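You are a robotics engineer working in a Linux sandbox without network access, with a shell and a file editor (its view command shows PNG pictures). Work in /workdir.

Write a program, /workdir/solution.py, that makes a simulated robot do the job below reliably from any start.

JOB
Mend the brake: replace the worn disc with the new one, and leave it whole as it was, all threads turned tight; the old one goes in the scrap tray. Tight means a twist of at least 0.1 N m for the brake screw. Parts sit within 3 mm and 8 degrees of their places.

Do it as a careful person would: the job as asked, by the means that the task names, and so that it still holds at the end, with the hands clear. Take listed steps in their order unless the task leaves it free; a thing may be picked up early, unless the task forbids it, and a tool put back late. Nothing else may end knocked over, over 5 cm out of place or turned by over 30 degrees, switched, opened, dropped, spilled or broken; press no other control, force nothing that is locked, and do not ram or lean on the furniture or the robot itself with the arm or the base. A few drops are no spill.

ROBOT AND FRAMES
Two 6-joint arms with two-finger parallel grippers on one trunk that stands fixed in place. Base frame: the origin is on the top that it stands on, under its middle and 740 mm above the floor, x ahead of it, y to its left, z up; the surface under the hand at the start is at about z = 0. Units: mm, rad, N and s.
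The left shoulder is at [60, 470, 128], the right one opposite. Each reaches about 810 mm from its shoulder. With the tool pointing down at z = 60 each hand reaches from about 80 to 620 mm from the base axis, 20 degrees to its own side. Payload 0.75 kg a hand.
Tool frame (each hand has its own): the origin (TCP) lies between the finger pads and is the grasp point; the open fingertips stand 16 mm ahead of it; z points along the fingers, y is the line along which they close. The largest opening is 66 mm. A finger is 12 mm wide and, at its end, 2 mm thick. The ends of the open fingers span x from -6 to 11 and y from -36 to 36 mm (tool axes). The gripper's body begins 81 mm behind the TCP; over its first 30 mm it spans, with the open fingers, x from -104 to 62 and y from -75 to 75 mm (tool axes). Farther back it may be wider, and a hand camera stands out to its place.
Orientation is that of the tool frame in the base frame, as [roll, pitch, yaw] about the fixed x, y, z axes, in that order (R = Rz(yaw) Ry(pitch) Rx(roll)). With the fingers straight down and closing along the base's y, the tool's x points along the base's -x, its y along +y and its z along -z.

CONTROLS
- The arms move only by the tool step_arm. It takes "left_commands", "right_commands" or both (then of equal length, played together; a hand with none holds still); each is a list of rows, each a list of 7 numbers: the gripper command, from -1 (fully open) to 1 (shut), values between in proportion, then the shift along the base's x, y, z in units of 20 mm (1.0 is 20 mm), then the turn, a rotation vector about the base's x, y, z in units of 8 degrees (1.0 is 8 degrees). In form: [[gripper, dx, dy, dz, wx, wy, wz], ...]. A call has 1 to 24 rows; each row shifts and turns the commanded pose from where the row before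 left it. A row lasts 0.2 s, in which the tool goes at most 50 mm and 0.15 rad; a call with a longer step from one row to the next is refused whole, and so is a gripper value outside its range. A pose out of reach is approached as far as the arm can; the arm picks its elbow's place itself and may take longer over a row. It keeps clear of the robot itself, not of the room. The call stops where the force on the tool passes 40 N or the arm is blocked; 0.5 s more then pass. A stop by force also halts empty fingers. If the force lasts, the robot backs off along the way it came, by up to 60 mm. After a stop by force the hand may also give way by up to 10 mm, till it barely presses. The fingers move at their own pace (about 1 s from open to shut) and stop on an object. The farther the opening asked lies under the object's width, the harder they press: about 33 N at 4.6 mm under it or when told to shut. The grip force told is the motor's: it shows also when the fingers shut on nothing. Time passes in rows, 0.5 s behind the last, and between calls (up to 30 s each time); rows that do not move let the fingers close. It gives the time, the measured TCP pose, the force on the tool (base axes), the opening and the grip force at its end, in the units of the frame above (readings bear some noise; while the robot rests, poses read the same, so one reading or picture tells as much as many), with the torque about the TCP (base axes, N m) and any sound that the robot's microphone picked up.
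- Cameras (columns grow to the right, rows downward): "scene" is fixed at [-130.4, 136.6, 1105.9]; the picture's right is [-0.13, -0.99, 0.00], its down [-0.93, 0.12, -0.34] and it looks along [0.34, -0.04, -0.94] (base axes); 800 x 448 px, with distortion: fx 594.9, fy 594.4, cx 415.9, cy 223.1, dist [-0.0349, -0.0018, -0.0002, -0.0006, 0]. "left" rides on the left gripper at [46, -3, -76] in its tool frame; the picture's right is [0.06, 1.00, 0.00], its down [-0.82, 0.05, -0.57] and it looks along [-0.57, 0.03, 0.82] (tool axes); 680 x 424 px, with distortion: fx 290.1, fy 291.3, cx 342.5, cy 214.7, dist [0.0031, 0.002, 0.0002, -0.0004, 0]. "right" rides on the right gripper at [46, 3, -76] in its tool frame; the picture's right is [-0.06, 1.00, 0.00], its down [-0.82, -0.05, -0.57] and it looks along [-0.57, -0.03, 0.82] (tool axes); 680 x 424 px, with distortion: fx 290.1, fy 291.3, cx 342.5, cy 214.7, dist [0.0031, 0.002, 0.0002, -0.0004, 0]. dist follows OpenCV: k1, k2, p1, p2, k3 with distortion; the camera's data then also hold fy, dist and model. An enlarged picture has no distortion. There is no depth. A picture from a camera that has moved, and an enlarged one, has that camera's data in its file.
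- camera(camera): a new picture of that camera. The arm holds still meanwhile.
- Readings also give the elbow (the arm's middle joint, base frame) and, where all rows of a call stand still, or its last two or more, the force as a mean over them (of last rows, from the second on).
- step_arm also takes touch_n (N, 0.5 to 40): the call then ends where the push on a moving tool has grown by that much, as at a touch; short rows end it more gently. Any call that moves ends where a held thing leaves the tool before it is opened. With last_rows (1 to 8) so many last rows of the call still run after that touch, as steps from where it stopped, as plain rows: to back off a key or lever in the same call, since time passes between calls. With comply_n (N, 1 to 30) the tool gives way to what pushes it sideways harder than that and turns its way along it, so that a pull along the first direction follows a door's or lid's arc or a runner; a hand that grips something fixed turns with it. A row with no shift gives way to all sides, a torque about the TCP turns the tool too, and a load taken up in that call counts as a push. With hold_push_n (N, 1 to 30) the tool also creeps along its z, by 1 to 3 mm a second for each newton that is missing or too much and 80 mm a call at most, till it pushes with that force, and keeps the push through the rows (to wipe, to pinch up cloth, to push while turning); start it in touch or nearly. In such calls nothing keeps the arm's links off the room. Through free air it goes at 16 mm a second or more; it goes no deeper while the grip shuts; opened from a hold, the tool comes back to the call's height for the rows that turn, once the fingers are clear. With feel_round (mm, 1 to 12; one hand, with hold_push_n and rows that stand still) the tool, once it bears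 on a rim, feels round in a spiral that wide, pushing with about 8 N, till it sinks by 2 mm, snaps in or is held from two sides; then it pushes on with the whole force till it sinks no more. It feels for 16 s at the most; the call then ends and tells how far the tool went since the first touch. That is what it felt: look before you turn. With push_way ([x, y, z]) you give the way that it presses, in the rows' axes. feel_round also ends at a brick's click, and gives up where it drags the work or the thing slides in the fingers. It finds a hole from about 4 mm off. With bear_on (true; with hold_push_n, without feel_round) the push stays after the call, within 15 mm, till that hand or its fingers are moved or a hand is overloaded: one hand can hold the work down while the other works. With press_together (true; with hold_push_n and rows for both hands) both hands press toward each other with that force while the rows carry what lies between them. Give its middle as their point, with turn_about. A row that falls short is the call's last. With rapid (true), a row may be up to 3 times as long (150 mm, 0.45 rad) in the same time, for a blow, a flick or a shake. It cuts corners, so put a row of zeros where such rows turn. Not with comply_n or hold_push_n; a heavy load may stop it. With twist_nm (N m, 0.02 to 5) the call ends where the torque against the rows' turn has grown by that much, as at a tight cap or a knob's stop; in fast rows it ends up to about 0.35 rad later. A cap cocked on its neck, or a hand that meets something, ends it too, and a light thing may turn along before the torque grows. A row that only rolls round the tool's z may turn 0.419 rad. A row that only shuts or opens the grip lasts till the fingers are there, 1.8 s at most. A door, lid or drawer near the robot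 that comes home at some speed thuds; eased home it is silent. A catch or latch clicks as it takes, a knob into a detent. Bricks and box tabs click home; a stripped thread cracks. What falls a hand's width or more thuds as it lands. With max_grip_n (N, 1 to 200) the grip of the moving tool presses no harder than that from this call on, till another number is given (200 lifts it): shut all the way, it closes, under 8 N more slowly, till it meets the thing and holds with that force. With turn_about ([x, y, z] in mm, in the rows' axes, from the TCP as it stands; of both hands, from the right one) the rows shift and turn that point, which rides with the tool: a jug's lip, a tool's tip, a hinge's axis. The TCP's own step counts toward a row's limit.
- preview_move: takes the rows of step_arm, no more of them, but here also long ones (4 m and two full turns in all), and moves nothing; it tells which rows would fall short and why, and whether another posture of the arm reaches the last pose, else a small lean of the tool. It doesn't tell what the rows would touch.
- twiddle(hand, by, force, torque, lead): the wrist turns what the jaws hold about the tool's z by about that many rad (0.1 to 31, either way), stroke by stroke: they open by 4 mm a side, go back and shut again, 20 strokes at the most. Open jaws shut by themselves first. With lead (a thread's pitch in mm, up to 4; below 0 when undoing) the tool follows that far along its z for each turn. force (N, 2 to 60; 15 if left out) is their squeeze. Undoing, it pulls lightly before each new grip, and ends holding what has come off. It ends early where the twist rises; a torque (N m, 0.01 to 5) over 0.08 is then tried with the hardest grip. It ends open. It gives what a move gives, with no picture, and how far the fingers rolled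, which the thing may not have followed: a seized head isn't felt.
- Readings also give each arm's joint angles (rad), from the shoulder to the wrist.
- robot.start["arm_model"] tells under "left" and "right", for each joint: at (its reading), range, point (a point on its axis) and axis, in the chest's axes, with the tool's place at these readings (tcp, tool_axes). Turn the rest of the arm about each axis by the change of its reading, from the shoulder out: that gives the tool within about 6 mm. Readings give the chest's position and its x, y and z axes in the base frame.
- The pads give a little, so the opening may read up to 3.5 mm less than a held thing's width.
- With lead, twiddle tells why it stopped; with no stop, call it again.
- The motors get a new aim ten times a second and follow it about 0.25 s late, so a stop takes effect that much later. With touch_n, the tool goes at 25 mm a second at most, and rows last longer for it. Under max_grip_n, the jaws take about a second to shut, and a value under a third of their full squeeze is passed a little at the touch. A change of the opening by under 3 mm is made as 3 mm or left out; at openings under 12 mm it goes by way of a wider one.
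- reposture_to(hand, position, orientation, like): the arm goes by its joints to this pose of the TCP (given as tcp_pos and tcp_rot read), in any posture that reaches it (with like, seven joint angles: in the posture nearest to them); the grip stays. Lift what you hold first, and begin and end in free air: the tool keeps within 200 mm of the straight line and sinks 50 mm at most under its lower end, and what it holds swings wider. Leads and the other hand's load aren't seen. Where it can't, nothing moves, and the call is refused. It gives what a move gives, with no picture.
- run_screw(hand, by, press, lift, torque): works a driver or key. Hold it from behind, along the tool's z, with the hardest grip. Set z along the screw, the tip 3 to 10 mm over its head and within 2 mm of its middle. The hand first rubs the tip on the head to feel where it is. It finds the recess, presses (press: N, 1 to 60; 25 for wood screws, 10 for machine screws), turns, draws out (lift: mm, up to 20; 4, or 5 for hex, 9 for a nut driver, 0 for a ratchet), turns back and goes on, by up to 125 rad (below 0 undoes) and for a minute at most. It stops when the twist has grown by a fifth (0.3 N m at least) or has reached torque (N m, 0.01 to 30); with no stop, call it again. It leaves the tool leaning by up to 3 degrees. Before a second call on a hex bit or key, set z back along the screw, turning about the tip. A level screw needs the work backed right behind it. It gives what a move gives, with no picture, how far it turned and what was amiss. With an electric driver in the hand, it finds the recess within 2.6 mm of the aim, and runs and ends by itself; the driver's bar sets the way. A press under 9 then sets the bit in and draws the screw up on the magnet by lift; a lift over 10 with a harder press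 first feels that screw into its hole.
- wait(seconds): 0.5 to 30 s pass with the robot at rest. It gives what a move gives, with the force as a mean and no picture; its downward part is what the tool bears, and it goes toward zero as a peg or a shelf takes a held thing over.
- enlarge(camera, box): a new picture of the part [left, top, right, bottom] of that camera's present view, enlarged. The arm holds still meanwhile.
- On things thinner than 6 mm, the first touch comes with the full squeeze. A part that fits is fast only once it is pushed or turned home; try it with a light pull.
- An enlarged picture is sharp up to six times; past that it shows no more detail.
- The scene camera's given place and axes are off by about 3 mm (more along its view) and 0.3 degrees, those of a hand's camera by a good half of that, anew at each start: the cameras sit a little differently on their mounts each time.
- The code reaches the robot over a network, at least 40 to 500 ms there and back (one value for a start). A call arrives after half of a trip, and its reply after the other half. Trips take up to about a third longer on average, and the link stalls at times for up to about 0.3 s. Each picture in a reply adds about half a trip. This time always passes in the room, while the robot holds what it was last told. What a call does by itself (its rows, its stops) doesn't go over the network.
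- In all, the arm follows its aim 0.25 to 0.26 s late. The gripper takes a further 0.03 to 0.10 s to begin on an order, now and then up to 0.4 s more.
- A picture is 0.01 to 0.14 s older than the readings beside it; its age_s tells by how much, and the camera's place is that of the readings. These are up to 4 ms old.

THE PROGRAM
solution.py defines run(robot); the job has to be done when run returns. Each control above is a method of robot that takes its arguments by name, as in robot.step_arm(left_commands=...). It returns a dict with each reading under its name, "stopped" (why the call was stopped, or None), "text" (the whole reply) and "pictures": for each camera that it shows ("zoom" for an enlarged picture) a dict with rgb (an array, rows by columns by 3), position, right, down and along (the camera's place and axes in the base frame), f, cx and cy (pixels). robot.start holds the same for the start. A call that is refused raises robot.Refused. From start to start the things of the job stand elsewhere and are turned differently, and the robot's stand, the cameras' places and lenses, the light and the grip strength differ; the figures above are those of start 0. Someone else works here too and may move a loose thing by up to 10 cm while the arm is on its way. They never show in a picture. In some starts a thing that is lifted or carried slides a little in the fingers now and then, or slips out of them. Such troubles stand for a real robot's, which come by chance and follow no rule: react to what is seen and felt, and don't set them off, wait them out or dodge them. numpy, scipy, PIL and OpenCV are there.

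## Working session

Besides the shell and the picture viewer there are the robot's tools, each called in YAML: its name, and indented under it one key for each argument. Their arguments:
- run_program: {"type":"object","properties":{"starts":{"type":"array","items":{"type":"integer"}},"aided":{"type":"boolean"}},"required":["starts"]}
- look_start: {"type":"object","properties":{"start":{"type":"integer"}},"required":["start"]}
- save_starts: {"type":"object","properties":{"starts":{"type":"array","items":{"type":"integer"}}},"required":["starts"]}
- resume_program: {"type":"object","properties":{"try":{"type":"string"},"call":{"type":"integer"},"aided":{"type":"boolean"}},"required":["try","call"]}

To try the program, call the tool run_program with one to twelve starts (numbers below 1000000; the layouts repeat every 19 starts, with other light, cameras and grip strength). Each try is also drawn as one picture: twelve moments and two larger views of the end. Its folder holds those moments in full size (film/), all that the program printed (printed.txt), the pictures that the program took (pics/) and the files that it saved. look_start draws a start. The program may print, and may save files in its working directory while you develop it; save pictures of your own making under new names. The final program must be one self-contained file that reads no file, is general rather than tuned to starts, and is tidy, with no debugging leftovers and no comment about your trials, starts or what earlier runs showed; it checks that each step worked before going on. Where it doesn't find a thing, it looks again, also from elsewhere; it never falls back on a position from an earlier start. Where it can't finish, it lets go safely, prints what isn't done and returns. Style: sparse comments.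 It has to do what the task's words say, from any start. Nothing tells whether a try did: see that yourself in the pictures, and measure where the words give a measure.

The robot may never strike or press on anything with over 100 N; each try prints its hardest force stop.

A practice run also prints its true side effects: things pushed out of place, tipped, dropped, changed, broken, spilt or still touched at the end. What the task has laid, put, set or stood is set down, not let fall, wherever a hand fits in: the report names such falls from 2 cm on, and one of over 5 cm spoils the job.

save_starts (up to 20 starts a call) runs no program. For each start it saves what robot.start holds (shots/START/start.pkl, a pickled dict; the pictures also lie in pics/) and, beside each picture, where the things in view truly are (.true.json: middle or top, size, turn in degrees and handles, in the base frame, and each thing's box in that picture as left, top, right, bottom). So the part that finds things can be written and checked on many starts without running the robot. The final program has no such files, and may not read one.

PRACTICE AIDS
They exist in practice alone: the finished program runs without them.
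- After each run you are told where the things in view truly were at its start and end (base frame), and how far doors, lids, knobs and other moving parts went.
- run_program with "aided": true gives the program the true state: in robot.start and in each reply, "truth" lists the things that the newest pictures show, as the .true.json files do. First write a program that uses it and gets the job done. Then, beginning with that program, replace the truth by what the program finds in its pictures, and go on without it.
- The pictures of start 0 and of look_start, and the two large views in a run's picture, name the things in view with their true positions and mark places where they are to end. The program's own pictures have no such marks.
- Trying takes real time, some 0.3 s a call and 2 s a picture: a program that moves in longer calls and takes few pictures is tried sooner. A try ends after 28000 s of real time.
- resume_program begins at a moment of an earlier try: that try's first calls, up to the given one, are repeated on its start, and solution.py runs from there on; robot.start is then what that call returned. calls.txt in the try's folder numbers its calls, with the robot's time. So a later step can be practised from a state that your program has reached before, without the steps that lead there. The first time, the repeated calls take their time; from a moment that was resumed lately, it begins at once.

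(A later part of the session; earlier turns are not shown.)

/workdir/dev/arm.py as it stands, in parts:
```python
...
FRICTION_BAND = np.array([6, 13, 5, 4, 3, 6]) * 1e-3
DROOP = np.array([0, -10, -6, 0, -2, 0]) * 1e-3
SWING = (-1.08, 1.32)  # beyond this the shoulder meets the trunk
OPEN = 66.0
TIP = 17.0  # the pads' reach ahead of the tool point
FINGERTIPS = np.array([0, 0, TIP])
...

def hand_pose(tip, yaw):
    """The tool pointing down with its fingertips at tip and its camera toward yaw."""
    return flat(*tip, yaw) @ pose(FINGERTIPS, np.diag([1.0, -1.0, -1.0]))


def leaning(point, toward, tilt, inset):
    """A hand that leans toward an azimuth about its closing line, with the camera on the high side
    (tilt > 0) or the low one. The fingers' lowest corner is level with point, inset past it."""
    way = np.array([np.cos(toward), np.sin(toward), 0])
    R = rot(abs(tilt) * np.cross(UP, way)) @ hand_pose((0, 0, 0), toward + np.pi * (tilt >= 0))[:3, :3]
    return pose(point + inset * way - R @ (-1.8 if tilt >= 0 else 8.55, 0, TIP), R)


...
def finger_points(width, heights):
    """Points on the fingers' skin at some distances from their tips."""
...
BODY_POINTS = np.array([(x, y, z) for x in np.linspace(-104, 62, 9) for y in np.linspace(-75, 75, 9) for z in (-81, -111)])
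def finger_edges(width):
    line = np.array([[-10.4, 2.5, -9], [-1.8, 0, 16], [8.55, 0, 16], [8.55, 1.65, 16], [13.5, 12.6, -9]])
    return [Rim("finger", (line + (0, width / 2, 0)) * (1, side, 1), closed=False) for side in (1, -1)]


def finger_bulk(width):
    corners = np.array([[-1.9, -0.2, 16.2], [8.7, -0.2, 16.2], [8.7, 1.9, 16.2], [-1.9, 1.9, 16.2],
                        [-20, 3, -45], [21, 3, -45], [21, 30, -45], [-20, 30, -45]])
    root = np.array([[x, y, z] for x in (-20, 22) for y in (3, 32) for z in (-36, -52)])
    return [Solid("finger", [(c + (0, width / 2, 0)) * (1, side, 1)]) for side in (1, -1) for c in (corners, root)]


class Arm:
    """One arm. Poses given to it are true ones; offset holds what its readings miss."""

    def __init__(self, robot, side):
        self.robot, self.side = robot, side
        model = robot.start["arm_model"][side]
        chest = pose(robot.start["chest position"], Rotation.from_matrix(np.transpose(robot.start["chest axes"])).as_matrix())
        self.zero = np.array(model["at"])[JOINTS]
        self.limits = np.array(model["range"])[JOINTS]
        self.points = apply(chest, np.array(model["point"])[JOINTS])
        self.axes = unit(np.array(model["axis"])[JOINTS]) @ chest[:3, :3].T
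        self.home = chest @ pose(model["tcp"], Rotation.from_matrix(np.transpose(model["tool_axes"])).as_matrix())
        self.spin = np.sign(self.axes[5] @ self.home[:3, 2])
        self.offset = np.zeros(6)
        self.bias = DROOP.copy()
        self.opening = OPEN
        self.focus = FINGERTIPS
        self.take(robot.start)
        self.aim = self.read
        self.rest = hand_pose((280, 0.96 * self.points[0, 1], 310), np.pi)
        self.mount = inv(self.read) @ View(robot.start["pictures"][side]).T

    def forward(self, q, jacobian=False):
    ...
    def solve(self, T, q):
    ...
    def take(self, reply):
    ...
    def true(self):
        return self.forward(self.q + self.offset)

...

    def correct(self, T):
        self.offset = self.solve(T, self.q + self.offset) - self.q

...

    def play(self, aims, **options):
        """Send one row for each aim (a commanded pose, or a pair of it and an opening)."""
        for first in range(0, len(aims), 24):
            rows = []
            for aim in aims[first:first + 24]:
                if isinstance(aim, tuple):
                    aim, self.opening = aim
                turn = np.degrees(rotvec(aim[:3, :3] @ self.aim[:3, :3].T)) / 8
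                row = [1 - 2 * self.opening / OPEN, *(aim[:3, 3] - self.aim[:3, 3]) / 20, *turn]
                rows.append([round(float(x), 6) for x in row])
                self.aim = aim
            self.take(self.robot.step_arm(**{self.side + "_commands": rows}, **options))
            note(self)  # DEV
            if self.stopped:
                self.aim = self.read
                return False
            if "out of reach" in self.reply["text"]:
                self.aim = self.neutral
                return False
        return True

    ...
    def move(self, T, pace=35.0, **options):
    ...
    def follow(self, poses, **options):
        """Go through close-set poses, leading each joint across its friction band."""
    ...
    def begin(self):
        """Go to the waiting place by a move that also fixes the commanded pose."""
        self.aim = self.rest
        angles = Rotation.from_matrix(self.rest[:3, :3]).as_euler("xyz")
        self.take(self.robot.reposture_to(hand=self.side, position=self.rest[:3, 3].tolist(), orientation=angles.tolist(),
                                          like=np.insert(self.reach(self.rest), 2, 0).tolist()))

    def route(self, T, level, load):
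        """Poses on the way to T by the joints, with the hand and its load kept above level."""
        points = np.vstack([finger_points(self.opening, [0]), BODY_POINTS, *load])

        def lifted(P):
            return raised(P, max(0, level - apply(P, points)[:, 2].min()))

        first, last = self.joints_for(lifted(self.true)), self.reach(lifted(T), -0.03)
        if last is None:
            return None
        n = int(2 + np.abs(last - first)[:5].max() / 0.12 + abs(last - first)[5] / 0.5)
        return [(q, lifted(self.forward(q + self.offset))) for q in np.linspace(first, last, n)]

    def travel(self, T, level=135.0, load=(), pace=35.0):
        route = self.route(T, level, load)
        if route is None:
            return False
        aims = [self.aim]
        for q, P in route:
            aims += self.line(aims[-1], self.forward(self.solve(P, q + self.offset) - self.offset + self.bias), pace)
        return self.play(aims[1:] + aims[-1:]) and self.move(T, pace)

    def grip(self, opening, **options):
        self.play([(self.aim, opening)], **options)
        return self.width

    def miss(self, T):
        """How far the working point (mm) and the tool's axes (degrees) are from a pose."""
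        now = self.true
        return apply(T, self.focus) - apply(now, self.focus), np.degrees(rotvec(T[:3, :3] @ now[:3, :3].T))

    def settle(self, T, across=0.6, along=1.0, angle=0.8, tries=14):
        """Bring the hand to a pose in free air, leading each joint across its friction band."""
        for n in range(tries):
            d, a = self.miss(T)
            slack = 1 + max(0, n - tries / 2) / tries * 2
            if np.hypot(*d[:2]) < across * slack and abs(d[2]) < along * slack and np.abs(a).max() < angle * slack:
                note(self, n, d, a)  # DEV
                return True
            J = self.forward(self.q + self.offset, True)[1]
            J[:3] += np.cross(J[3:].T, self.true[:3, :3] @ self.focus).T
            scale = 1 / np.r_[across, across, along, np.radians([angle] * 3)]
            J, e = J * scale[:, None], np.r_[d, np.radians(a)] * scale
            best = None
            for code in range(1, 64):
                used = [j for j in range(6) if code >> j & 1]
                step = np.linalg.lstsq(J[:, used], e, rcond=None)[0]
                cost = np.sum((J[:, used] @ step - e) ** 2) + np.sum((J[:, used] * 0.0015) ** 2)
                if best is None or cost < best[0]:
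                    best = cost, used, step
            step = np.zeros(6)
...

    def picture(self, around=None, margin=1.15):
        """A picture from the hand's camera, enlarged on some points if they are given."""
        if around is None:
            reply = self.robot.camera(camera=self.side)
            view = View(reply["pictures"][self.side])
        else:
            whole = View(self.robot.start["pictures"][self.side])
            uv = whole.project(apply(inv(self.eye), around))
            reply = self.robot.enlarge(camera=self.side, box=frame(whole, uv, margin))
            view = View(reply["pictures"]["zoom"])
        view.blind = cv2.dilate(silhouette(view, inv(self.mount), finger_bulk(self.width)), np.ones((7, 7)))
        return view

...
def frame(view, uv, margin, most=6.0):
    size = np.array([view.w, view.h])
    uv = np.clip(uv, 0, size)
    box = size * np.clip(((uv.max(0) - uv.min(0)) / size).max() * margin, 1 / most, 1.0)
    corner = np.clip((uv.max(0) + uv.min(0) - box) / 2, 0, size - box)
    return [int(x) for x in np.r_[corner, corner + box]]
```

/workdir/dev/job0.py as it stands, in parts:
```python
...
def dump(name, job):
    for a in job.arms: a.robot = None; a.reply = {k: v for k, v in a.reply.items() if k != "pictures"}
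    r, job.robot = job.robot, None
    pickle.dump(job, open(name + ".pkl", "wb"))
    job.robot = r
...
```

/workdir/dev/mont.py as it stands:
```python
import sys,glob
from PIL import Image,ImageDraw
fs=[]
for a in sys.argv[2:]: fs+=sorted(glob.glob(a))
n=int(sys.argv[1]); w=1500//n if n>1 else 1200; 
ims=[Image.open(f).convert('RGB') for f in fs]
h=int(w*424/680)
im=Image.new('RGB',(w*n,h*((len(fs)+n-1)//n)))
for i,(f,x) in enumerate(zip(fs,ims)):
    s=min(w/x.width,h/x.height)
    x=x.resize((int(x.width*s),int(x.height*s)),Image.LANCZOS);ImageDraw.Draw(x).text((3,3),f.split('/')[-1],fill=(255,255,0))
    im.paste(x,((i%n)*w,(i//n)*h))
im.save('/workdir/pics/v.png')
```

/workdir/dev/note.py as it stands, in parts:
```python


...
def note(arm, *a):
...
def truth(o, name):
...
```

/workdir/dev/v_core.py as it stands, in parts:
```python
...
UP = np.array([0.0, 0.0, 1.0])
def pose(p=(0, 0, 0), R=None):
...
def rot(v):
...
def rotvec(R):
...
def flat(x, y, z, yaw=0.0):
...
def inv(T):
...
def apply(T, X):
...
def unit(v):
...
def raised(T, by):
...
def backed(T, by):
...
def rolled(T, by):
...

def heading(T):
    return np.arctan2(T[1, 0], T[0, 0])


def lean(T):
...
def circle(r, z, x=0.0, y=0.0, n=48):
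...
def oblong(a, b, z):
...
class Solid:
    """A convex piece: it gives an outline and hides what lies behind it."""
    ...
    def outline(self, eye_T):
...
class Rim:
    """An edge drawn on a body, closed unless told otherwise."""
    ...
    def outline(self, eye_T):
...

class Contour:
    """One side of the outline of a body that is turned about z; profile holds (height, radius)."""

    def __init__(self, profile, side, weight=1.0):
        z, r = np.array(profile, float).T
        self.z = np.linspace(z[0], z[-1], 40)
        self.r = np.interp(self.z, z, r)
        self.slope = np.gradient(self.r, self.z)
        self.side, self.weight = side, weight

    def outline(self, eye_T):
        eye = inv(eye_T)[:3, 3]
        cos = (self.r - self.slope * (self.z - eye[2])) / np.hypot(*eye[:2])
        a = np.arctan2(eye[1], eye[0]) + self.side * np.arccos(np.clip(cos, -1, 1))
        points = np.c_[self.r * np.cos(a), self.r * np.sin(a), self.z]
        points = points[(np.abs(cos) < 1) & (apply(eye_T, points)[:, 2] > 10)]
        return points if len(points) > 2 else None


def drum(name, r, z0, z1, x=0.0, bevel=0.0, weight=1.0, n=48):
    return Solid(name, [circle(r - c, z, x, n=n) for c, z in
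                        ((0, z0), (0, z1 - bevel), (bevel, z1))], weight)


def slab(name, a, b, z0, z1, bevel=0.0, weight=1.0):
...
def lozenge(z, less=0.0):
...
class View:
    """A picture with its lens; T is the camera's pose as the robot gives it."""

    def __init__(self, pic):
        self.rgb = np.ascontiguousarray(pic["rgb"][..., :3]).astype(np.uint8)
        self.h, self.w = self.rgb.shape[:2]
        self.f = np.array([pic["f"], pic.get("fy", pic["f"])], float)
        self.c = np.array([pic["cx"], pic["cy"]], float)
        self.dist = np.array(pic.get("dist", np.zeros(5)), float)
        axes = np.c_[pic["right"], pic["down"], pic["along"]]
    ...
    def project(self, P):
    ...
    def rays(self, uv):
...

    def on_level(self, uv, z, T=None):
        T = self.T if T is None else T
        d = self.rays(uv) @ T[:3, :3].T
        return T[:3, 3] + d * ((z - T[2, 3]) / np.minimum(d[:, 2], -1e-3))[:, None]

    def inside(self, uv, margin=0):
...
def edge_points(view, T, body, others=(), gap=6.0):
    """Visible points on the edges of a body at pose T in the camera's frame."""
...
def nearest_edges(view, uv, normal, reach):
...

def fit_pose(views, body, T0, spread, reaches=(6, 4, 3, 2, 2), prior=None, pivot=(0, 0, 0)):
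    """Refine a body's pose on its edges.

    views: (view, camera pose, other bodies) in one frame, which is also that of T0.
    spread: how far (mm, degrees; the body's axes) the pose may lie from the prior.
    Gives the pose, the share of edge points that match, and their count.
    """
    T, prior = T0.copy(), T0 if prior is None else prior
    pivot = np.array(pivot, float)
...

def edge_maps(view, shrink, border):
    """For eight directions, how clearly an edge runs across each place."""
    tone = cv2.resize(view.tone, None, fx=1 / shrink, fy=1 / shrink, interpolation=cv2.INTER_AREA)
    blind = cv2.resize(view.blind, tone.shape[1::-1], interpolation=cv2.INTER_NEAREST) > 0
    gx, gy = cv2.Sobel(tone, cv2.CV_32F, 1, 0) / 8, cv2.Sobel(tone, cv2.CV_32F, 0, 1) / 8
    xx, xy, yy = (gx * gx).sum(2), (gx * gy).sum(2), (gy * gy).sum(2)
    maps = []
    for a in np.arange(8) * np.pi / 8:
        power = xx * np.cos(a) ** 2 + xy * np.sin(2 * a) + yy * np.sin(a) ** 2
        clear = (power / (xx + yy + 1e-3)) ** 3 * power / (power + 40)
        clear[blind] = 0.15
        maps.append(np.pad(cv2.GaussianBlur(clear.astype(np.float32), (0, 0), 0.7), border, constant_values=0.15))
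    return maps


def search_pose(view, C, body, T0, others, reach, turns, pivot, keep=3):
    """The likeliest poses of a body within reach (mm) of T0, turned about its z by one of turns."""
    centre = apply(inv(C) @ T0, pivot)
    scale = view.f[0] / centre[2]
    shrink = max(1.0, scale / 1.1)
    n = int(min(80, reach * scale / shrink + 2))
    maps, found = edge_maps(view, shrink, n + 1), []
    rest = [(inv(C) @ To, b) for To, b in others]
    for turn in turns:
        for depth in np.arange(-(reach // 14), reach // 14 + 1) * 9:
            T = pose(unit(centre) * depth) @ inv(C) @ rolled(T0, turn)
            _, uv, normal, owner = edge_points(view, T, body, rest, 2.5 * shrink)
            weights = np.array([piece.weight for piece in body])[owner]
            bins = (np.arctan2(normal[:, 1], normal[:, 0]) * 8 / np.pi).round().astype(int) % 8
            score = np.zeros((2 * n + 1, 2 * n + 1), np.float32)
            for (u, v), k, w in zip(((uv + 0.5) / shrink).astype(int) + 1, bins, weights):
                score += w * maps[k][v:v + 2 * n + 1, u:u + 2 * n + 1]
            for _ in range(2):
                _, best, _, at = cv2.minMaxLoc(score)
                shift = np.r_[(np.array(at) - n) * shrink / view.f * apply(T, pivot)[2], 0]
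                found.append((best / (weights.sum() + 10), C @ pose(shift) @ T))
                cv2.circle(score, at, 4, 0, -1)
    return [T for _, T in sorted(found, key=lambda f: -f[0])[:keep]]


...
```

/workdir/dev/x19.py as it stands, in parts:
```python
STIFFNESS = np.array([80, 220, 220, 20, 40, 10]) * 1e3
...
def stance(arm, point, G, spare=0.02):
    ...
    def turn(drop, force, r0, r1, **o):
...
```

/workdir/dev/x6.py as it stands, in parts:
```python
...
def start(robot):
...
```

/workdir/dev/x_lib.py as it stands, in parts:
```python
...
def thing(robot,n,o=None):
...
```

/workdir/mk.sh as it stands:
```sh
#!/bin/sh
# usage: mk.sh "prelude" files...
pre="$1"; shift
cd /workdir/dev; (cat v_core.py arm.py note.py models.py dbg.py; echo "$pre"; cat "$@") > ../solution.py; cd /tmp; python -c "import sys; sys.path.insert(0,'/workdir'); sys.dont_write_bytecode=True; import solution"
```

View /workdir/pics/v.png

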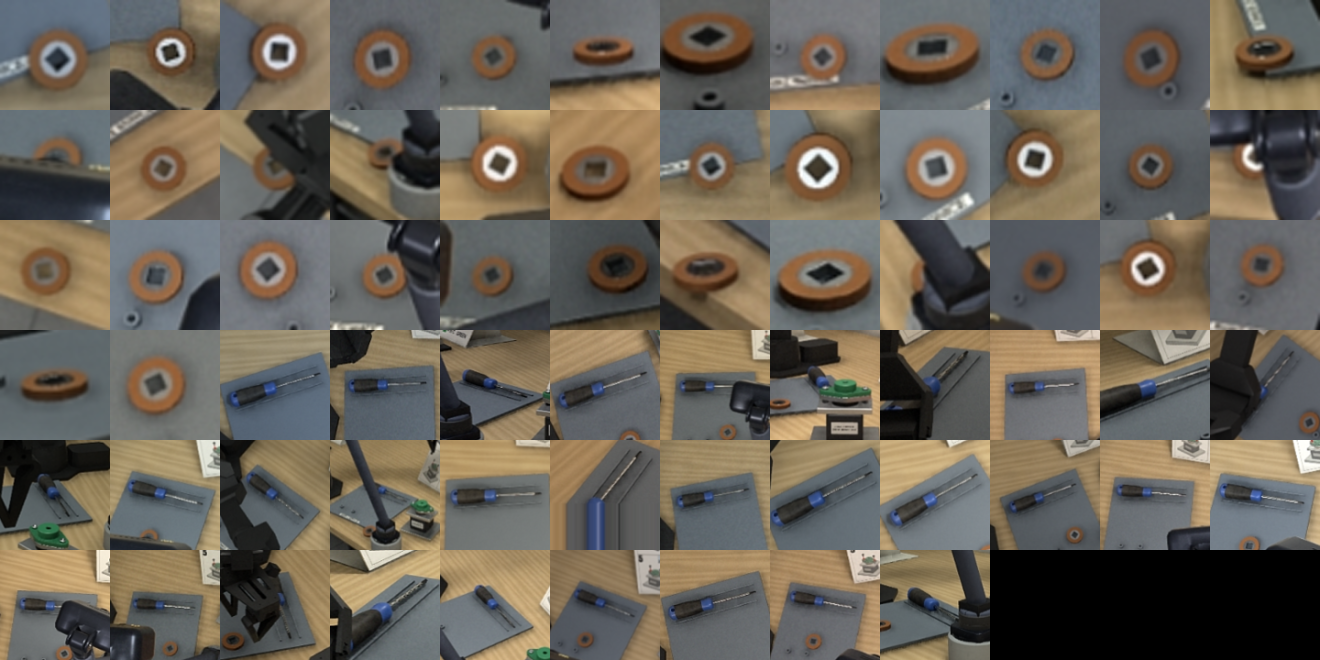

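```bash
cd /workdir/dev; mkdir -p old; cp *.py old/; python - <<'E'
s=open('v_core.py').read()
i=s.index('def fit_pose'); j=s.index('def edge_maps')
s=s[:i]+'''def fit_pose(views, body, T0, spread, others=(), reaches=(6, 4, 3, 2, 2), pivot=(0, 0, 0)):
    """Refine a body's pose on its edges; others are (pose, body) pairs that may hide it.

    spread: how far (mm, degrees; the body's axes) the pose may lie from T0.
    Gives the pose, the share of edge points that match, and their count.
    """
    T, pivot = T0.copy(), np.array(pivot, float)
    hold = 1 / np.r_[spread[:3], np.radians(spread[3:])] ** 2
    share, count = 0.0, 0
    for reach in reaches:
        rows = []
        for view in views:
            into = inv(view.T)
            X, uv, normal, owner = edge_points(view, into @ T, body, [(into @ To, b) for To, b in others])
            if len(X):
                offset, strength = nearest_edges(view, uv, normal, reach)
                trust = np.array([p.weight for p in body])[owner] * np.clip((strength - 1.5) / 6, 0, 1)
                rows.append((view, X, uv + offset[:, None] * normal, normal, trust))
        if not rows:
            return T, 0.0, 0
        trust = np.concatenate([row[4] for row in rows])
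        for _ in range(4):
            J, r = [], []
            for view, X, found, normal, _ in rows:
                Tc = inv(view.T) @ T
                P = apply(Tc, X)
                r.append(((found - view.project(P)) * normal).sum(1))
                nf = normal * view.f / P[:, 2:]
                g = np.c_[nf, -(nf * P[:, :2]).sum(1) / P[:, 2]] @ Tc[:3, :3]
                J.append(np.c_[g, np.cross(X - pivot, g)])
            J, r = np.vstack(J), np.concatenate(r)
            w = trust / (1 + (r / max(0.5, reach / 4)) ** 2) ** 2 * 0.5
            E = inv(T) @ T0
            back = np.r_[apply(E, pivot) - pivot, rotvec(E)]
            d = np.linalg.solve(J.T @ (J * w[:, None]) + np.diag(hold), J.T @ (w * r) + hold * back)
            R = rot(d[3:])
            T = T @ pose(d[:3] + pivot - R @ pivot, R)
        good = (np.abs(r) < 1.0) & (trust > 0.05)
        share, count = good.mean(), int(good.sum())
    return T, share, count


'''+s[j:]
i=s.index('def search_pose')
s=s[:i]+'''def search_pose(view, body, guesses, others, reach, pivot, keep=4):
    """The likeliest poses of a body within reach (mm) of one of the guesses."""
    into = inv(view.T)
    centre = apply(into @ guesses[0], pivot)
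    scale = view.f[0] / max(centre[2], 20)
    shrink = max(1.0, scale / 1.1)
    n = int(min(80, reach * scale / shrink + 2))
    maps, found = edge_maps(view, shrink, n + 1), []
    rest = [(into @ To, b) for To, b in others]
    for guess in guesses:
        for depth in np.arange(-(reach // 14), reach // 14 + 1) * 9:
            T = pose(unit(centre) * depth) @ into @ guess
            _, uv, normal, owner = edge_points(view, T, body, rest, 2.5 * shrink)
            weights = np.array([piece.weight for piece in body])[owner]
            bins = (np.arctan2(normal[:, 1], normal[:, 0]) * 8 / np.pi).round().astype(int) % 8
            score = np.zeros((2 * n + 1, 2 * n + 1), np.float32)
            for (u, v), k, w in zip(((uv + 0.5) / shrink).astype(int) + 1, bins, weights):
                score += w * maps[k][v:v + 2 * n + 1, u:u + 2 * n + 1]
            for _ in range(2):
                _, best, _, at = cv2.minMaxLoc(score)
                shift = np.r_[(np.array(at) - n) * shrink / view.f * apply(T, pivot)[2], 0]
                found.append((best / (weights.sum() + 10), view.T @ pose(shift) @ T))
                cv2.circle(score, at, 4, 0, -1)
    return [T for _, T in sorted(found, key=lambda f: -f[0])[:keep]]


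def locate(view, body, guesses, spread, others=(), reach=0, pivot=(0, 0, 0)):
    """Search for a body near the guesses and fit it: its pose, and the share of its edges that match."""
    px = view.f[0] / max(apply(inv(view.T) @ guesses[0], pivot)[2], 20)
    steps = [r for r in (24, 16, 11, 8, 6) if r < 2.5 * px] + [4, 3, 2, 2]
    starts = guesses[:1] + search_pose(view, body, guesses, others, reach, pivot) if reach else guesses
    fits = [fit_pose([view], body, T, spread, others, steps, pivot) for T in starts]
    T, share, count = max(fits, key=lambda fit: fit[1] * fit[2] ** 0.3)
    return T, share * min(1.0, count / 30)


def silhouette(view, T, body):
    T, mask = inv(view.T) @ T, np.zeros((view.h, view.w), np.uint8)
    for piece in body:
        loop = piece.outline(T) if isinstance(piece, Solid) else None
        if loop is not None:
            uv = np.clip(view.project(apply(T, loop)), -4000, 4000)
            cv2.fillConvexPoly(mask, (uv * 16).round().astype(np.int32), 1, shift=4)
    return mask


def colour_mask(view, kind):
    r, g, b = cv2.GaussianBlur(view.rgb, (0, 0), 0.7).astype(np.float32).transpose(2, 0, 1) + 4
    mask = {"green": lambda: (g > 1.35 * r) & (g > 1.12 * b) & (g > 20),
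            "red": lambda: (r > 2.1 * g) & (r > 2.1 * b) & (r > 35),
            "blue": lambda: (b > 1.3 * g) & (b > 1.7 * r) & (b > 35),
            "orange": lambda: (r > 1.31 * g) & (r < 2.1 * g) & (g > 1.12 * b) & (r > 35),
            "dark": lambda: np.maximum(r, b) < 0.55 * np.median(g)}[kind]()
    return (mask & (view.blind == 0)).astype(np.uint8)


def patches(view, kind, z, least, most):
    """Middles and long axes of the patches of a colour whose area at height z lies between two sizes."""
    mask = cv2.morphologyEx(colour_mask(view, kind), cv2.MORPH_CLOSE, np.ones((3, 3)))
    count, labels, stats, _ = cv2.connectedComponentsWithStats(mask)
    for k in range(1, count):
        if stats[k, 4] < 6:
            continue
        rows, columns = np.nonzero(labels == k)
        X = view.on_level(np.c_[columns, rows], z)
        depth = apply(inv(view.T), X)[:, 2]
        area = depth ** 3 / view.f.prod() / (view.T[2, 3] - z)
        if least < area.sum() < most:
            spread = np.cov(X[:, :2].T, aweights=area)
            yield flat(*np.average(X[:, :2], 0, area), 0, 0.5 * np.arctan2(2 * spread[0, 1], spread[0, 0] - spread[1, 1]))
'''
s=s.replace('''    def on_level(self, uv, z, T=None):
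        T = self.T if T is None else T
        d = self.rays(uv) @ T[:3, :3].T
        return T[:3, 3] + d * ((z - T[2, 3]) / np.minimum(d[:, 2], -1e-3))[:, None]
''','''    def pixels(self, X):
        return self.project(apply(inv(self.T), X))

    def on_level(self, uv, z):
        d = self.rays(uv) @ self.T[:3, :3].T
        return self.T[:3, 3] + d * ((z - self.T[2, 3]) / np.minimum(d[:, 2], -1e-3))[:, None]
''')
i=s.index('class Contour'); j=s.index('def drum'); s=s[:i]+s[j:]
s=s.replace('"""A picture with its lens; T is the camera\'s pose as the robot gives it."""','"""A picture with its lens; T is the camera\'s pose."""')
s=s.replace('''def heading(T):''','''def facing(T, way):
    """T turned about its own z till its x points along way as nearly as it can."""
    x, y, _ = way @ T[:3, :3]
    return rolled(T, np.arctan2(y, x))


def heading(T):''')
s+='''

class Camera:
    def __init__(self, robot, side):
        self.robot, self.side = robot, side
        self.lens = View(robot.start["pictures"][side])

    @property
    def eye(self):
        return self.lens.T

    def picture(self, around=None, margin=1.15):
        """A new picture, enlarged on some points if they are given."""
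        if around is None:
            view = View(self.robot.camera(camera=self.side)["pictures"][self.side])
        else:
            size = np.array([self.lens.w, self.lens.h])
            uv = np.clip(self.lens.project(apply(inv(self.eye), around)), 0, size)
            box = size * np.clip((np.ptp(uv, axis=0) / size).max() * margin, 1 / 6, 1.0)
            corner = np.clip((uv.max(0) + uv.min(0) - box) / 2, 0, size - box)
            reply = self.robot.enlarge(camera=self.side, box=[int(x) for x in np.r_[corner, corner + box]])
            view = View(reply["pictures"]["zoom"])
        view.T = self.eye
        return view
'''
open('v_core.py','w').write(s)
s=open('arm.py').read()
i=s.index('    def picture(self')
s=s[:i]+'''    def picture(self, around=None, margin=1.15):
        view = super().picture(around, margin)
        view.blind = cv2.dilate(silhouette(view, self.true, finger_bulk(self.width)), np.ones((7, 7)))
        return view

    def calibrate(self):
        """Find where the camera really sits from the outline of the open fingers."""
        T, share, _ = fit_pose([self.lens], finger_edges(self.width), self.read, (4, 4, 4, 0.01, 0.01, 0.01),
                               reaches=(24, 16, 10, 6, 4, 3, 2))
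        self.mount = inv(T if share > 0.7 else self.read) @ self.lens.T
'''
s=s.replace('class Arm:','class Arm(Camera):').replace('''        self.robot, self.side = robot, side
''','''        super().__init__(robot, side)
''').replace('''        self.mount = inv(self.read) @ View(robot.start["pictures"][side]).T
''','''        self.calibrate()
''')
open('arm.py','w').write(s)
E
grep -n "slip\|slid\|leaves" ../runs/*/calls.txt ../runs/*/printed.txt | head; ls ../runs/038_start18/pics/*left.png ../runs/038_start9/pics/*left.png; python mont.py 3 ../runs/038_start9/pics/0[123]*left.png ../runs/038_start9/pics/071_scene.png ../runs/038_start9/pics/07*_left.png
```

```text
../runs/038_start18/pics/000_left.png
../runs/038_start18/pics/021_left.png
../runs/038_start18/pics/024_left.png
../runs/038_start18/pics/030_left.png
../runs/038_start18/pics/035_left.png
../runs/038_start18/pics/072_left.png
../runs/038_start9/pics/000_left.png
../runs/038_start9/pics/021_left.png
../runs/038_start9/pics/025_left.png
../runs/038_start9/pics/042_left.png
../runs/038_start9/pics/047_left.png
../runs/038_start9/pics/088_left.png
```

View /workdir/pics/v.png

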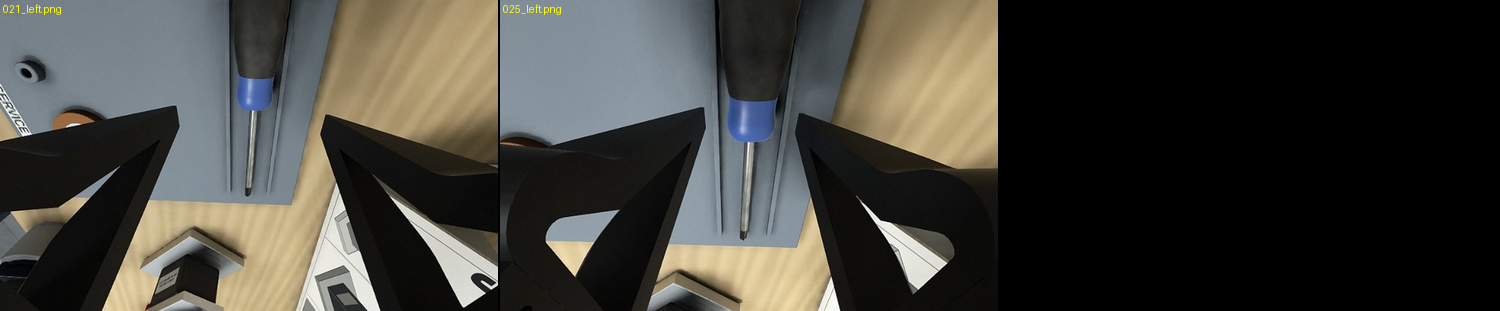

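```bash
cd /workdir/dev; python - <<'E'
s=open('arm.py').read()
s=s.replace('''    def play(self, aims''','''    def stance(self, point, focus, roll=0.0, spare=0.02):
        """The most upright pose within reach that brings a point of the tool to a place."""
        for tilt in np.radians(np.arange(0, 40, 0.5)):
            for toward in np.radians(np.arange(0, 360, 10)):
                R = leaning(np.zeros(3), toward, tilt, 0)[:3, :3]
                T = pose(point - R @ focus, R)
                for q in (self.reach(T, spare), self.reach(rolled(T, 1), spare)):
                    if q is not None:
                        R = self.forward(np.r_[q[:5], roll * self.spin] + self.offset)[:3, :3]
                        return pose(point - R @ focus, R)
        raise Failed("a place is out of reach")

    def play(self, aims''')
s=s.replace('''            if self.stopped:
                self.aim = self.read
                return False
''','''            if self.stopped:
                self.aim = self.read
                return False
''')
s=s.replace('''def hand_pose(''','''class Failed(Exception):
    """A step did not work."""


def hand_pose(''')
s=s.replace('''        self.take(robot.start)
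''','''        self.load, self.hold = None, None  # the thing in the hand, and its pose there
        self.take(robot.start)
''')
s=s.replace('''    def route(self, T, level, load):
        """Poses on the way to T by the joints, with the hand and its load kept above level."""
        points = np.vstack([finger_points(self.opening, [0]), BODY_POINTS, *load])
''','''    def route(self, T, level):
        """Poses on the way to T by the joints, with the hand and its load kept above level."""
        load = [apply(self.hold, self.load.corners)] if self.load else []
        points = np.vstack([finger_points(self.opening, [0]), BODY_POINTS, *load])
''').replace('''    def travel(self, T, level=135.0, load=(), pace=35.0):
        route = self.route(T, level, load)''','''    def travel(self, T, level=135.0, pace=35.0):
        route = self.route(T, level)''')
s=s.replace('''SWING = (''','''STIFFNESS = np.array([80, 220, 220, 20, 40, 10]) * 1e3  # N mm per rad
SWING = (''')
s=s.replace('''    def correct(self, T):''','''    @property
    def leverage(self):
        """How the working point and the tool's axes move with each joint."""
        T, J = self.forward(self.q + self.offset, True)
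        J[:3] += np.cross(J[3:].T, T[:3, :3] @ self.focus).T
        return J

    def correct(self, T):''').replace('''            J = self.forward(self.q + self.offset, True)[1]
            J[:3] += np.cross(J[3:].T, self.true[:3, :3] @ self.focus).T
''','').replace("J, e = J * scale[:, None], np","J, e = self.leverage * scale[:, None], np")
open('arm.py','w').write(s)
E
cat > models.py <<'E'


# ---------------------------------------------------------------- things

PITCH = 34.0  # from the shaft to each screw
HEAD_TOP, THREAD = 103.0, 4.0
FRAME = [slab("base", 60, 50, 2, 12, 0.6), slab("body", 30, 30, 12, 66, 2, 0), slab("top", 45, 31, 66, 76, 0.6)]
COVER = [Solid("plate", [lozenge(84), lozenge(92)]), Solid("flange", [lozenge(92), lozenge(98.5), lozenge(99, .5)]),
         drum("boss", 19, 99, 112, bevel=1), Rim("hole", circle(5.5, 112)),
         *(drum("head", 5.3, 99, 105, x, 1, 0.0) for x in (PITCH, -PITCH))]
HEAD = [drum("head", 5.3, 99, 103, bevel=1.1), Rim("top", circle(4.2, 103.05))]
WHOLE = FRAME + [drum("disc", 23, 76, 84)] + COVER
DISC = [drum("disc", 23, -4, 4), Rim("core", circle(13, 4.05)), Rim("hole", oblong(7.3, 7.3, 4.05))]
TRAY = [slab("tray", 65, 55, 0, 30), Rim("brim", oblong(65, 55, 30.05)), Rim("inside", oblong(60, 50, 30.05))]


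def squarish(r, z, power=2.7):
    points = circle(1, 0, n=40)
    return points * r / (np.abs(points) ** power).sum(1, keepdims=True) ** (1 / power) + z * UP


# The driver's frame: the origin at its tip, z toward its handle, x up as it lies.
DRIVER = [Solid("shaft", [circle(r, z, n=24) for z, r in ((0, 0.7), (3, 2.5), (6, 3), (103, 3))]),
          Solid("collar", [squarish(r, z) for z, r in ((101.8, 7), (104, 10.6), (107, 12), (111, 12.1), (117, 11.1))]),
          Solid("waist", [squarish(10.9, z) for z in (112, 130)], 0),
          Solid("grip", [squarish(r, z) for z, r in ((126.1, 11.8), (136, 13.5), (146, 14.75), (156, 15), (187, 15.1),
                                                     (195, 14.6), (199, 13.3), (202, 8.2), (203.6, 4))]),
          Rim("band", squarish(15.2, 186.8))]


def driver_guesses(view):
    """Poses in which the handle's blue collar, dark grip and blue end all fall on their colours."""
    blue, dark = colour_mask(view, "blue"), colour_mask(view, "dark")
    marks = [(z, blue) for z in (108, 114, 120, 191, 195, 199)] + [(z, dark & ~blue) for z in range(134, 184, 8)]
    for patch in patches(view, "blue", 30, 80, 2200):
        for at in (114, 195):
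            best = 0.0, None
            for yaw in np.radians(np.arange(0, 360, 5)):
                T = flat(*patch[:2, 3], 24, yaw) @ pose((at, 0, 0), np.c_[UP, (0, 1, 0), (-1, 0, 0)])
                uv = view.pixels(apply(T, [(6, 0, z) for z, _ in marks]))
                hits = [mask[round(v), round(u)] if seen else 0.4
                        for (u, v), seen, (_, mask) in zip(uv, view.inside(uv), marks)]
                best = max(best, (np.mean(hits), T), key=lambda b: b[0])
            if best[0] > 0.6:
                yield best[1]


class Thing:
    """Something to be found and handled; T is its pose as last seen."""

    def __init__(self, name, body, pivot, spread, turns, guesses, least=0.6):
        self.name, self.body, self.pivot, self.spread = name, body, np.array(pivot, float), spread
        self.turns, self.guesses, self.least = np.radians(turns), guesses, least
        points = np.vstack([piece.points for piece in body])
        low, high = points.min(0), points.max(0)
        self.corners = np.array([np.where([k & 1, k & 2, k & 4], high, low) for k in range(8)])
        self.T = None

    @property
    def middle(self):
        return apply(self.T, self.pivot)

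    def fit(self, view, guess, reach, others=(), turned=False):
        guesses = [rolled(guess, turn) for turn in (self.turns if turned else [0])]
        T, share = locate(view, self.body, guesses, self.spread, others, reach, self.pivot)
        log("  fit", self.name, "%.2f" % share, apply(T, self.pivot) - apply(guess, self.pivot), np.degrees(rotvec(inv(guess) @ T)))  # DEV
        return T if share > self.least else None


def by_colour(kind, z, least, most, up=0.0):
    return lambda view: (raised(T, up) for T in patches(view, kind, z, least, most))


def block(T, top, a=0.0, b=0.0, r=0.0, x=0.0, y=0.0):
    """A rounded box that stands on the table, for keeping clear of things."""
    return (*apply(T, (x, y, 0))[:2], heading(T), a, b, r, top)


def gaps(points, blocks):
    """Distance of points (..., 3) from the nearest block."""
    x, y, yaw, a, b, r, top = np.array(blocks).T
    dx, dy = points[..., :1] - x, points[..., 1:2] - y
    u, v = np.abs(dx * np.cos(yaw) + dy * np.sin(yaw)) - a, np.abs(dy * np.cos(yaw) - dx * np.sin(yaw)) - b
    side = np.hypot(np.maximum(u, 0), np.maximum(v, 0)) + np.minimum(np.maximum(u, v), 0) - r
    over = points[..., 2:] - top
    return (np.hypot(np.maximum(side, 0), np.maximum(over, 0)) + np.minimum(np.maximum(side, over), 0)).min(-1)
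E
cat > bench.py <<'E'


# ---------------------------------------------------------------- finding things

WORKSPACE = 430.0  # the things of the job lie within this distance of the trunk
LOOKOUTS = [(270, 230, 0), (270, 40, 0), (220, 330, 90), (140, 330, 150), (250, 150, -60)]  # x, outward, camera's azimuth


class Bench:
    """The arms, the cameras and what is known of the things on the table."""

    def __init__(self, robot):
        self.robot = robot
        self.arms = [Arm(robot, side) for side in ("left", "right")]
        self.scene = Camera(robot, "scene")
        self.motor = Thing("motor", WHOLE, (0, 0, 90), (8, 8, 8, 3, 3, 4), (0, -6, 6, -14, 14, -25, 25),
                           by_colour("green", 103, 900, 7000), 0.55)
        self.driver = Thing("driver", DRIVER, (0, 0, 150), (8, 8, 8, 4, 4, 6), (0,), driver_guesses)
        self.new = Thing("new disc", DISC, (0, 0, 0), (8, 8, 6, 6, 6, 6), range(0, 90, 10), by_colour("orange", 12, 450, 3000, 10))
        self.tray = Thing("tray", TRAY, (0, 0, 30), (8, 8, 6, 2, 2, 6), range(0, 180, 12), by_colour("red", 18, 4000, 30000), 0.5)

    def spot(self, thing, camera, view):
        """Look closer at whatever may be the thing in a wide view."""
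        last = np.array([150.0, 0, 0]) if thing.T is None else thing.middle
        guesses = [T for T in thing.guesses(view) if np.hypot(*apply(T, thing.pivot)[:2]) < WORKSPACE]
        for guess in sorted(guesses, key=lambda T: np.linalg.norm(apply(T, thing.pivot) - last))[:3]:
            close = camera.picture(apply(guess, thing.corners), 1.35)
            again = sorted(thing.guesses(close), key=lambda T: np.abs(T - guess)[:3, 3].sum())
            T = thing.fit(close, again[0] if again else guess, 16, turned=True)
            if T is not None:
                thing.T = T
                return True
        return False

    def lookouts(self):
        yield self.scene
        for x, out, azimuth in LOOKOUTS:
            for arm in self.arms:
                side = np.sign(arm.rest[1, 3])
                if not arm.load and arm.travel(hand_pose((x, side * out, 250), side * np.radians(azimuth)), 200):
                    yield arm
                    self.park(arm)

    def find(self, *things):
        """Search with the fixed camera first, then with the hands' cameras from several places."""
        for camera in self.lookouts():
            view = camera.picture()
            things = [thing for thing in things if not self.spot(thing, camera, view)]
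            if not things:
                if camera is not self.scene:
                    self.park(camera)
                return
        raise Failed("not found: " + ", ".join(thing.name for thing in things))

    def park(self, arm):
        arm.travel(arm.rest)

    def sight(self, arm, reach=0, others=()):
        """Correct an arm's readings by how its camera sees the motor."""
        M = self.motor.T
        view = arm.picture(apply(M, np.vstack([oblong(60, 50, 12), oblong(45, 31, 100)])), 1.05 + reach / 60)
        return self.align(arm, view, reach, others)

    def align(self, arm, view, reach, others=()):
        M = self.motor.T
        guesses = [rolled(M, turn) for turn in np.radians([0, -5, 5] if reach else [0])]
        T, share = locate(view, self.motor.body, guesses, self.motor.spread, others, reach, self.motor.pivot)
        log("  sight %.2f" % share, *arm.miss(M @ inv(T) @ arm.true), arm.reply["clock"])  # DEV
        if share > self.motor.least:
            arm.correct(M @ inv(T) @ arm.true)
            view.T = arm.eye
        return share > self.motor.least

    def survey(self):
        for arm in self.arms:
            arm.begin()
        self.find(self.motor)
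        self.motor.T = flat(*self.motor.middle[:2], 0, heading(self.motor.T))
        for arm in self.arms:
            for roll in (0.0, 1.2, -1.2):
                arm.travel(arm.stance(self.motor.middle + 22 * UP, np.array([0, 0, 110]), roll, 0.06))
                if self.sight(arm, 40) and self.sight(arm):
                    break
            else:
                raise Failed("the motor is not seen from the hand")
            self.park(arm)
        self.find(self.driver, self.new, self.tray)
E
cat > screws.py <<'E'


# ---------------------------------------------------------------- the driver

ROLL = 2.9  # the wrist's travel either way in a stroke
ACROSS, ALONG = 119.0, 116.0  # where the two grips lie on the handle


def crosswise(back=0.0, side=0.0):
    """A hand across the driver's waist, in the driver's frame."""
    R = rot((0, -back, 0)) @ np.c_[UP, (0, 1, 0), (-1, 0, 0)]
    return flat(0, 0, 0, side) @ pose((-10, 0, ACROSS) - R @ (3.4, 0, TIP), R)


def lengthwise(turn):
    """A hand that holds the driver from behind, its fingertips against the collar."""
    return flat(0, 0, 0, turn) @ pose((0, 0, ALONG + TIP), np.diag([1.0, -1.0, -1.0]))


class Screwing(Bench):
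    def see_driver(self, arm, D, reach, slide=0, others=(), views=None):
        """The driver's pose near D. Its bands look alike from behind, so fits start all along it."""
        views = views or [arm.picture()]
        if reach:
            D = locate(views[0], DRIVER, [D], self.driver.spread, others, reach, self.driver.pivot)[0]
        fits = [fit_pose(views, DRIVER, backed(D, z), (3, 3, 4, 2, 2, 6), others, (10, 8, 6, 4, 3, 2, 2), self.driver.pivot)
                for z in np.arange(-slide, slide + 1, 3)]
        T, share, count = max(fits, key=lambda fit: fit[1] * fit[2] ** 0.3)
        log("  driver %.2f %d" % (share, count), apply(inv(arm.true) @ T, [(0, 0, 0), (0, 0, 150)]).ravel(), "roll %.0f" % np.degrees(heading(inv(D) @ T)), "w", arm.width, arm.reply["clock"])  # DEV
        if share < 0.55 or count < 20:
            raise Failed("the driver is not where it should be")
        return T

    def grip_driver(self, arm, D, H, others=()):
        """Close a hand across the driver from 70 mm off, looking on the way."""
        up = D[:3, 0]
        for back, reach in ((30, 25), (0, 8)):
            D = facing(self.see_driver(arm, D, reach, 0, others), up)
            arm.opening = 35
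            arm.move(backed(D @ H, back + 3), 20)
            arm.settle(backed(D @ H, back), 1.2, 1.5, 2.5, 8)
        if not 19 < arm.grip(0) < 31:
            raise Failed("the driver was missed")
        arm.load, arm.hold = self.driver, inv(arm.true) @ D
        return D

    def pick_driver(self):
        D = facing(self.driver.T, UP)
        choices = [(arm, crosswise(back, side), np.hypot(back, side)) for arm in self.arms
                   for back in np.radians([0, 10, 20]) for side in np.radians(np.arange(-40, 41, 4))]
        choices = [c for c in choices if all(c[0].reach(backed(D @ c[1], back), 0.06) is not None for back in (0, 70))]
        if not choices:
            raise Failed("the driver is out of reach")
        arm, H, _ = min(choices, key=lambda c: c[2] + np.linalg.norm(c[0].rest[:3, 3] - D[:3, 3]) / 1000)
        arm.focus = FINGERTIPS
        arm.travel(backed(D @ H, 70))
        D = self.grip_driver(arm, D, H)
        self.rack = D, H, arm.offset
        arm.move(raised(arm.true, 40), 15)
        arm.hold = inv(arm.true) @ self.see_driver(arm, arm.true @ arm.hold, 0)
        return arm

    def meeting(self, giver):
        """The driver's pose for passing it: midway, its handle toward one arm and its x toward the other."""
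        side = np.sign(giver.rest[1, 3])
        x, z = unit(np.array([[0, side, 1.0], [0, -side, 1.0]]))
        return pose(np.array([235, 0, 260]) - 140 * z, np.c_[x, np.cross(z, x), z])

    def fetch_driver(self):
        giver = self.pick_driver()
        taker = self.arms[giver is self.arms[0]]
        P = self.meeting(giver)
        giver.hold = facing(giver.hold, -UP)
        giver.travel(P @ inv(giver.hold))
        up = -giver.true[:3, 2]
        P = facing(self.see_driver(giver, giver.true @ giver.hold, 0), up)
        K = max((lengthwise(turn) for turn in (np.pi / 2, -np.pi / 2)), key=lambda K: (P @ K)[0, 0])
        fingers = [(inv(P) @ giver.true, finger_bulk(giver.width))]
        taker.opening, taker.focus = 50, FINGERTIPS
        taker.travel(backed(P @ K, 125), 250)
        for back, reach, within in ((85, 25, 1.5), (30, 8, 0.8), (0, 0, 0.8)):
            P = facing(self.see_driver(taker, P, reach, 9, [(P @ T, b) for T, b in fingers]), up)
            taker.move(backed(P @ K, back + 3), 20)
            taker.settle(backed(P @ K, back), within, 1.5, within * 1.2, 8)
            taker.opening = 42
        P = self.see_driver(taker, P, 0, 3, [(P @ T, b) for T, b in fingers])
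        if not 19 < taker.grip(0) < 28:
            raise Failed("the driver was not taken over")
        self.robot.camera(camera="scene"); giver.picture()  # DEV
        taker.load, taker.hold, giver.load = self.driver, inv(taker.true) @ P, None
        giver.grip(48)
        giver.move(backed(giver.true, 55), 20)
        giver.travel(giver.rest, 200)
        taker.hold = inv(taker.true) @ self.see_driver(taker, taker.true @ taker.hold, 0, 6)
        return taker

    def return_driver(self, holder):
        arm = self.arms[holder is self.arms[0]]
        P, H = self.meeting(arm), crosswise()
        K = max((lengthwise(turn) for turn in (np.pi / 2, -np.pi / 2)), key=lambda K: (P @ K)[0, 0])
        holder.focus = FINGERTIPS
        holder.travel(P @ K)
        P = facing(holder.true @ holder.hold, (holder.true @ inv(K))[:3, 0])
        arm.opening, arm.focus = 48, FINGERTIPS
        arm.travel(backed(P @ H, 70), 220)
        self.grip_driver(arm, P, H, [(holder.true, finger_bulk(holder.width))])
        holder.load = None
        holder.grip(44)
        holder.move(backed(holder.true, 115), 25)
        holder.travel(holder.rest, 250)
        self.lay_driver(arm)

    def lay_driver(self, arm):
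        D, H, offset = self.rack
        hold = facing(inv(arm.true) @ self.see_driver(arm, arm.true @ arm.hold, 0), inv(H)[:3, 0])
        arm.offset = offset
        T = D @ inv(hold)
        arm.travel(raised(T, 25))
        arm.settle(raised(T, 12), 1.5, 3, 1.5, 6)
        arm.follow([raised(T, z) for z in (8, 4, 0, -3)])
        log("  laid", *arm.miss(T), arm.force)  # DEV
        arm.load = None
        arm.grip(35)
        arm.move(backed(arm.true, 45), 15)
        self.driver.T = self.see_driver(arm, D, 10)
        self.park(arm)

    # ------------------------------------------------------------ strokes

    def watch_tip(self, arm, reach, slide=3):
        """See the driver in the hand and the motor behind it."""
        M = self.motor.T
        close = arm.picture(np.vstack([apply(M, oblong(55, 45, 76)), apply(arm.true @ arm.hold, (0, 0, 30))]), 1.1 + reach / 60)
        D = self.see_driver(arm, arm.true @ arm.hold, 0, slide, views=[arm.picture(), close])
        arm.hold = inv(arm.true) @ D
        arm.focus = arm.hold[:3, 3]
        return self.align(arm, close, reach, [(D, DRIVER)])

    def tip_from(self, arm, point):
        return apply(arm.true, arm.focus) - point

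    def over(self, arm, point):
        R = arm.true[:3, :3]
        return pose(point - R @ arm.focus, R)

    def set_on(self, arm, point, way):
        arm.focus = arm.hold[:3, 3]
        arm.travel(raised(arm.stance(point, arm.focus, -way * ROLL), 18), 122)
        self.watch_tip(arm, 25)
        T = arm.stance(point, arm.focus, -way * ROLL)
        arm.move(raised(T, 4))
        for reach in (6, 0):
            self.watch_tip(arm, reach)
            arm.settle(pose(point - T[:3, :3] @ arm.focus, T[:3, :3]), 0.6, 1.5, 1.5, 8)

    def stroke(self, arm, seat, way, force, **options):
        """Lower the bit by the shoulder alone, so that it keeps its place, press and turn."""
        J, base = arm.leverage, arm.q + arm.bias
        per_mm = 1 / J[2, 1]
        down = base + J[:3].T @ arm.true[:3, 2] * force / STIFFNESS
        down[1] += np.sign(-per_mm) * FRICTION_BAND[1] - self.tip_from(arm, seat)[2] * per_mm
        rolls = np.linspace(arm.q[5], way * arm.spin * ROLL, 16)
        aims = [(base + down) / 2, down] + [np.r_[down[:5], roll] for roll in rolls]
        arm.play([arm.forward(q) for q in aims], **options)
        return base, per_mm

    def draw_out(self, arm, base, per_mm, by, to):
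        up = np.r_[base[:5], arm.q[5]]
        up[1] += np.sign(per_mm) * FRICTION_BAND[1] + by * per_mm
        rolls = np.linspace(arm.q[5], to, 2 + int(abs(to - arm.q[5]) / 0.41))
        ease = np.clip(to - arm.q[5], -0.06, 0.06)
        arm.play([arm.forward(np.r_[up[:5], roll]) for roll in [up[5] + ease] * 3 + list(rolls[1:])])

    def drive(self, arm, end, way, count):
        screw = apply(self.motor.T, (end * PITCH, 0, HEAD_TOP))
        rise = THREAD * (way > 0)
        self.set_on(arm, screw + (rise + 5) * UP, way)
        def rep(tag): log(tag, "tip", self.tip_from(arm, screw), "F", arm.force, "tw %.2f" % arm.twist, "q6 %.2f" % arm.q[5], "lean %.1f" % lean(arm.true), arm.stopped, arm.reply["clock"])
        for n in range(count):
            if np.hypot(*self.tip_from(arm, screw)[:2]) > 1.3:
                arm.settle(self.over(arm, screw + (rise + 5) * UP), 0.7, 2.5, 2.0, 6)
            rep("hover")
            hover = self.tip_from(arm, screw)[2]
            base, per_mm = self.stroke(arm, screw + (rise - 2) * UP, way, 6, **(dict(twist_nm=0.12) if way > 0 else {}))
            rep("TURNED")
            stopped = arm.stopped
            self.watch_tip(arm, 0); rep("seen  "); log("      truth", true_screw(screw))
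            rise = np.clip(rise - 0.75 * way, 0, THREAD)
            self.draw_out(arm, base, per_mm, rise + 6 - hover, -way * arm.spin * ROLL)
            if stopped: break
E
cat > dbg.py <<'E'


LOGF = open("log.txt", "w")
def log(*a): print(*a, file=LOGF, flush=True)
def true_screw(S):
    s = [t for t in truth(TRUTH[0], "brake screw") if np.linalg.norm(t["centre"][:2] - S[:2]) < 14] if "truth" in TRUTH[0] else []
    return (s[0]["centre"], s[0]["yaw"], s[0].get("tilt")) if s else None
TRUTH = [None]
class Spy:
    def __init__(self, robot): self.r = robot; self.start = robot.start; TRUTH[0] = robot.start
    @property
    def _n(self): return self.r._n
    def __getattr__(self, k):
        f = getattr(self.r, k)
        def g(*a, **kw):
            o = f(*a, **kw)
            if o.get("truth"): TRUTH[0] = o
            return o
        return g

SKIP = ("robot", "reply", "lens", "load", "guesses", "body")
def things_of(job): return {k: v for k, v in job.__dict__.items() if isinstance(v, Thing)}
def save(name, job):
    state = {k: v for k, v in job.__dict__.items() if k not in ("robot", "arms", "scene") and not isinstance(v, Thing)}
    arms = [({k: v for k, v in a.__dict__.items() if k not in SKIP}, [k for k, v in things_of(job).items() if v is a.load]) for a in job.arms]
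    start = {k: v for k, v in job.robot.start.items()}
    pickle.dump((state, arms, {k: v.T for k, v in things_of(job).items()}, start), open(name + ".pkl", "wb"))
    print("saved", name, "at", job.robot._n - 1 + BASE[0], "t", max(a.reply["clock"] for a in job.arms))
BASE = [0]
def load(robot, path, call=0):
    state, arms, things, start = pickle.load(open("/workdir/runs/" + path + ".pkl", "rb")); BASE[0] = call
    now = robot.start; robot = Spy(robot); robot.start = start
    job = Job(robot); job.__dict__.update(state)
    for k, T in things.items(): getattr(job, k).T = T
    for a, (d, held) in zip(job.arms, arms):
        a.__dict__.update(d); a.reply = now; a.load = getattr(job, held[0]) if held else None
        if a.side + "_tcp_pos" in now: a.take(now)
    return job
E
cat > x20.py <<'E'


class Job(Screwing):
    pass


def run(robot):
    job = Job(Spy(robot))
    job.survey()
    for t in (job.motor, job.driver, job.new, job.tray): log(t.name, t.middle, np.degrees(heading(t.T)), lean(t.T))
    save("surveyed", job)
    arm = job.fetch_driver()
    save("taken", job)
    job.drive(arm, 1, -1, 3)
    job.drive(arm, 1, 1, 5)
    job.return_driver(arm)
E
sed -i 's/    pass$/    pass/' x20.py; python - <<'E'
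s=open('/workdir/dev/screws.py').read()
s=s.replace("def drive(self, arm, end, way, count):","def drive(self, arm, end, way, count, rise=0.0):").replace("        rise = THREAD * (way > 0)\n","")
open('/workdir/dev/screws.py','w').write(s)
s=open('/workdir/dev/x20.py').read().replace("job.drive(arm, 1, 1, 5)","job.drive(arm, 1, 1, 5, 2.25)")
open('/workdir/dev/x20.py','w').write(s)
E
cd ..; ./mk.sh "" bench.py screws.py x20.py
```

```text
(no output)
```

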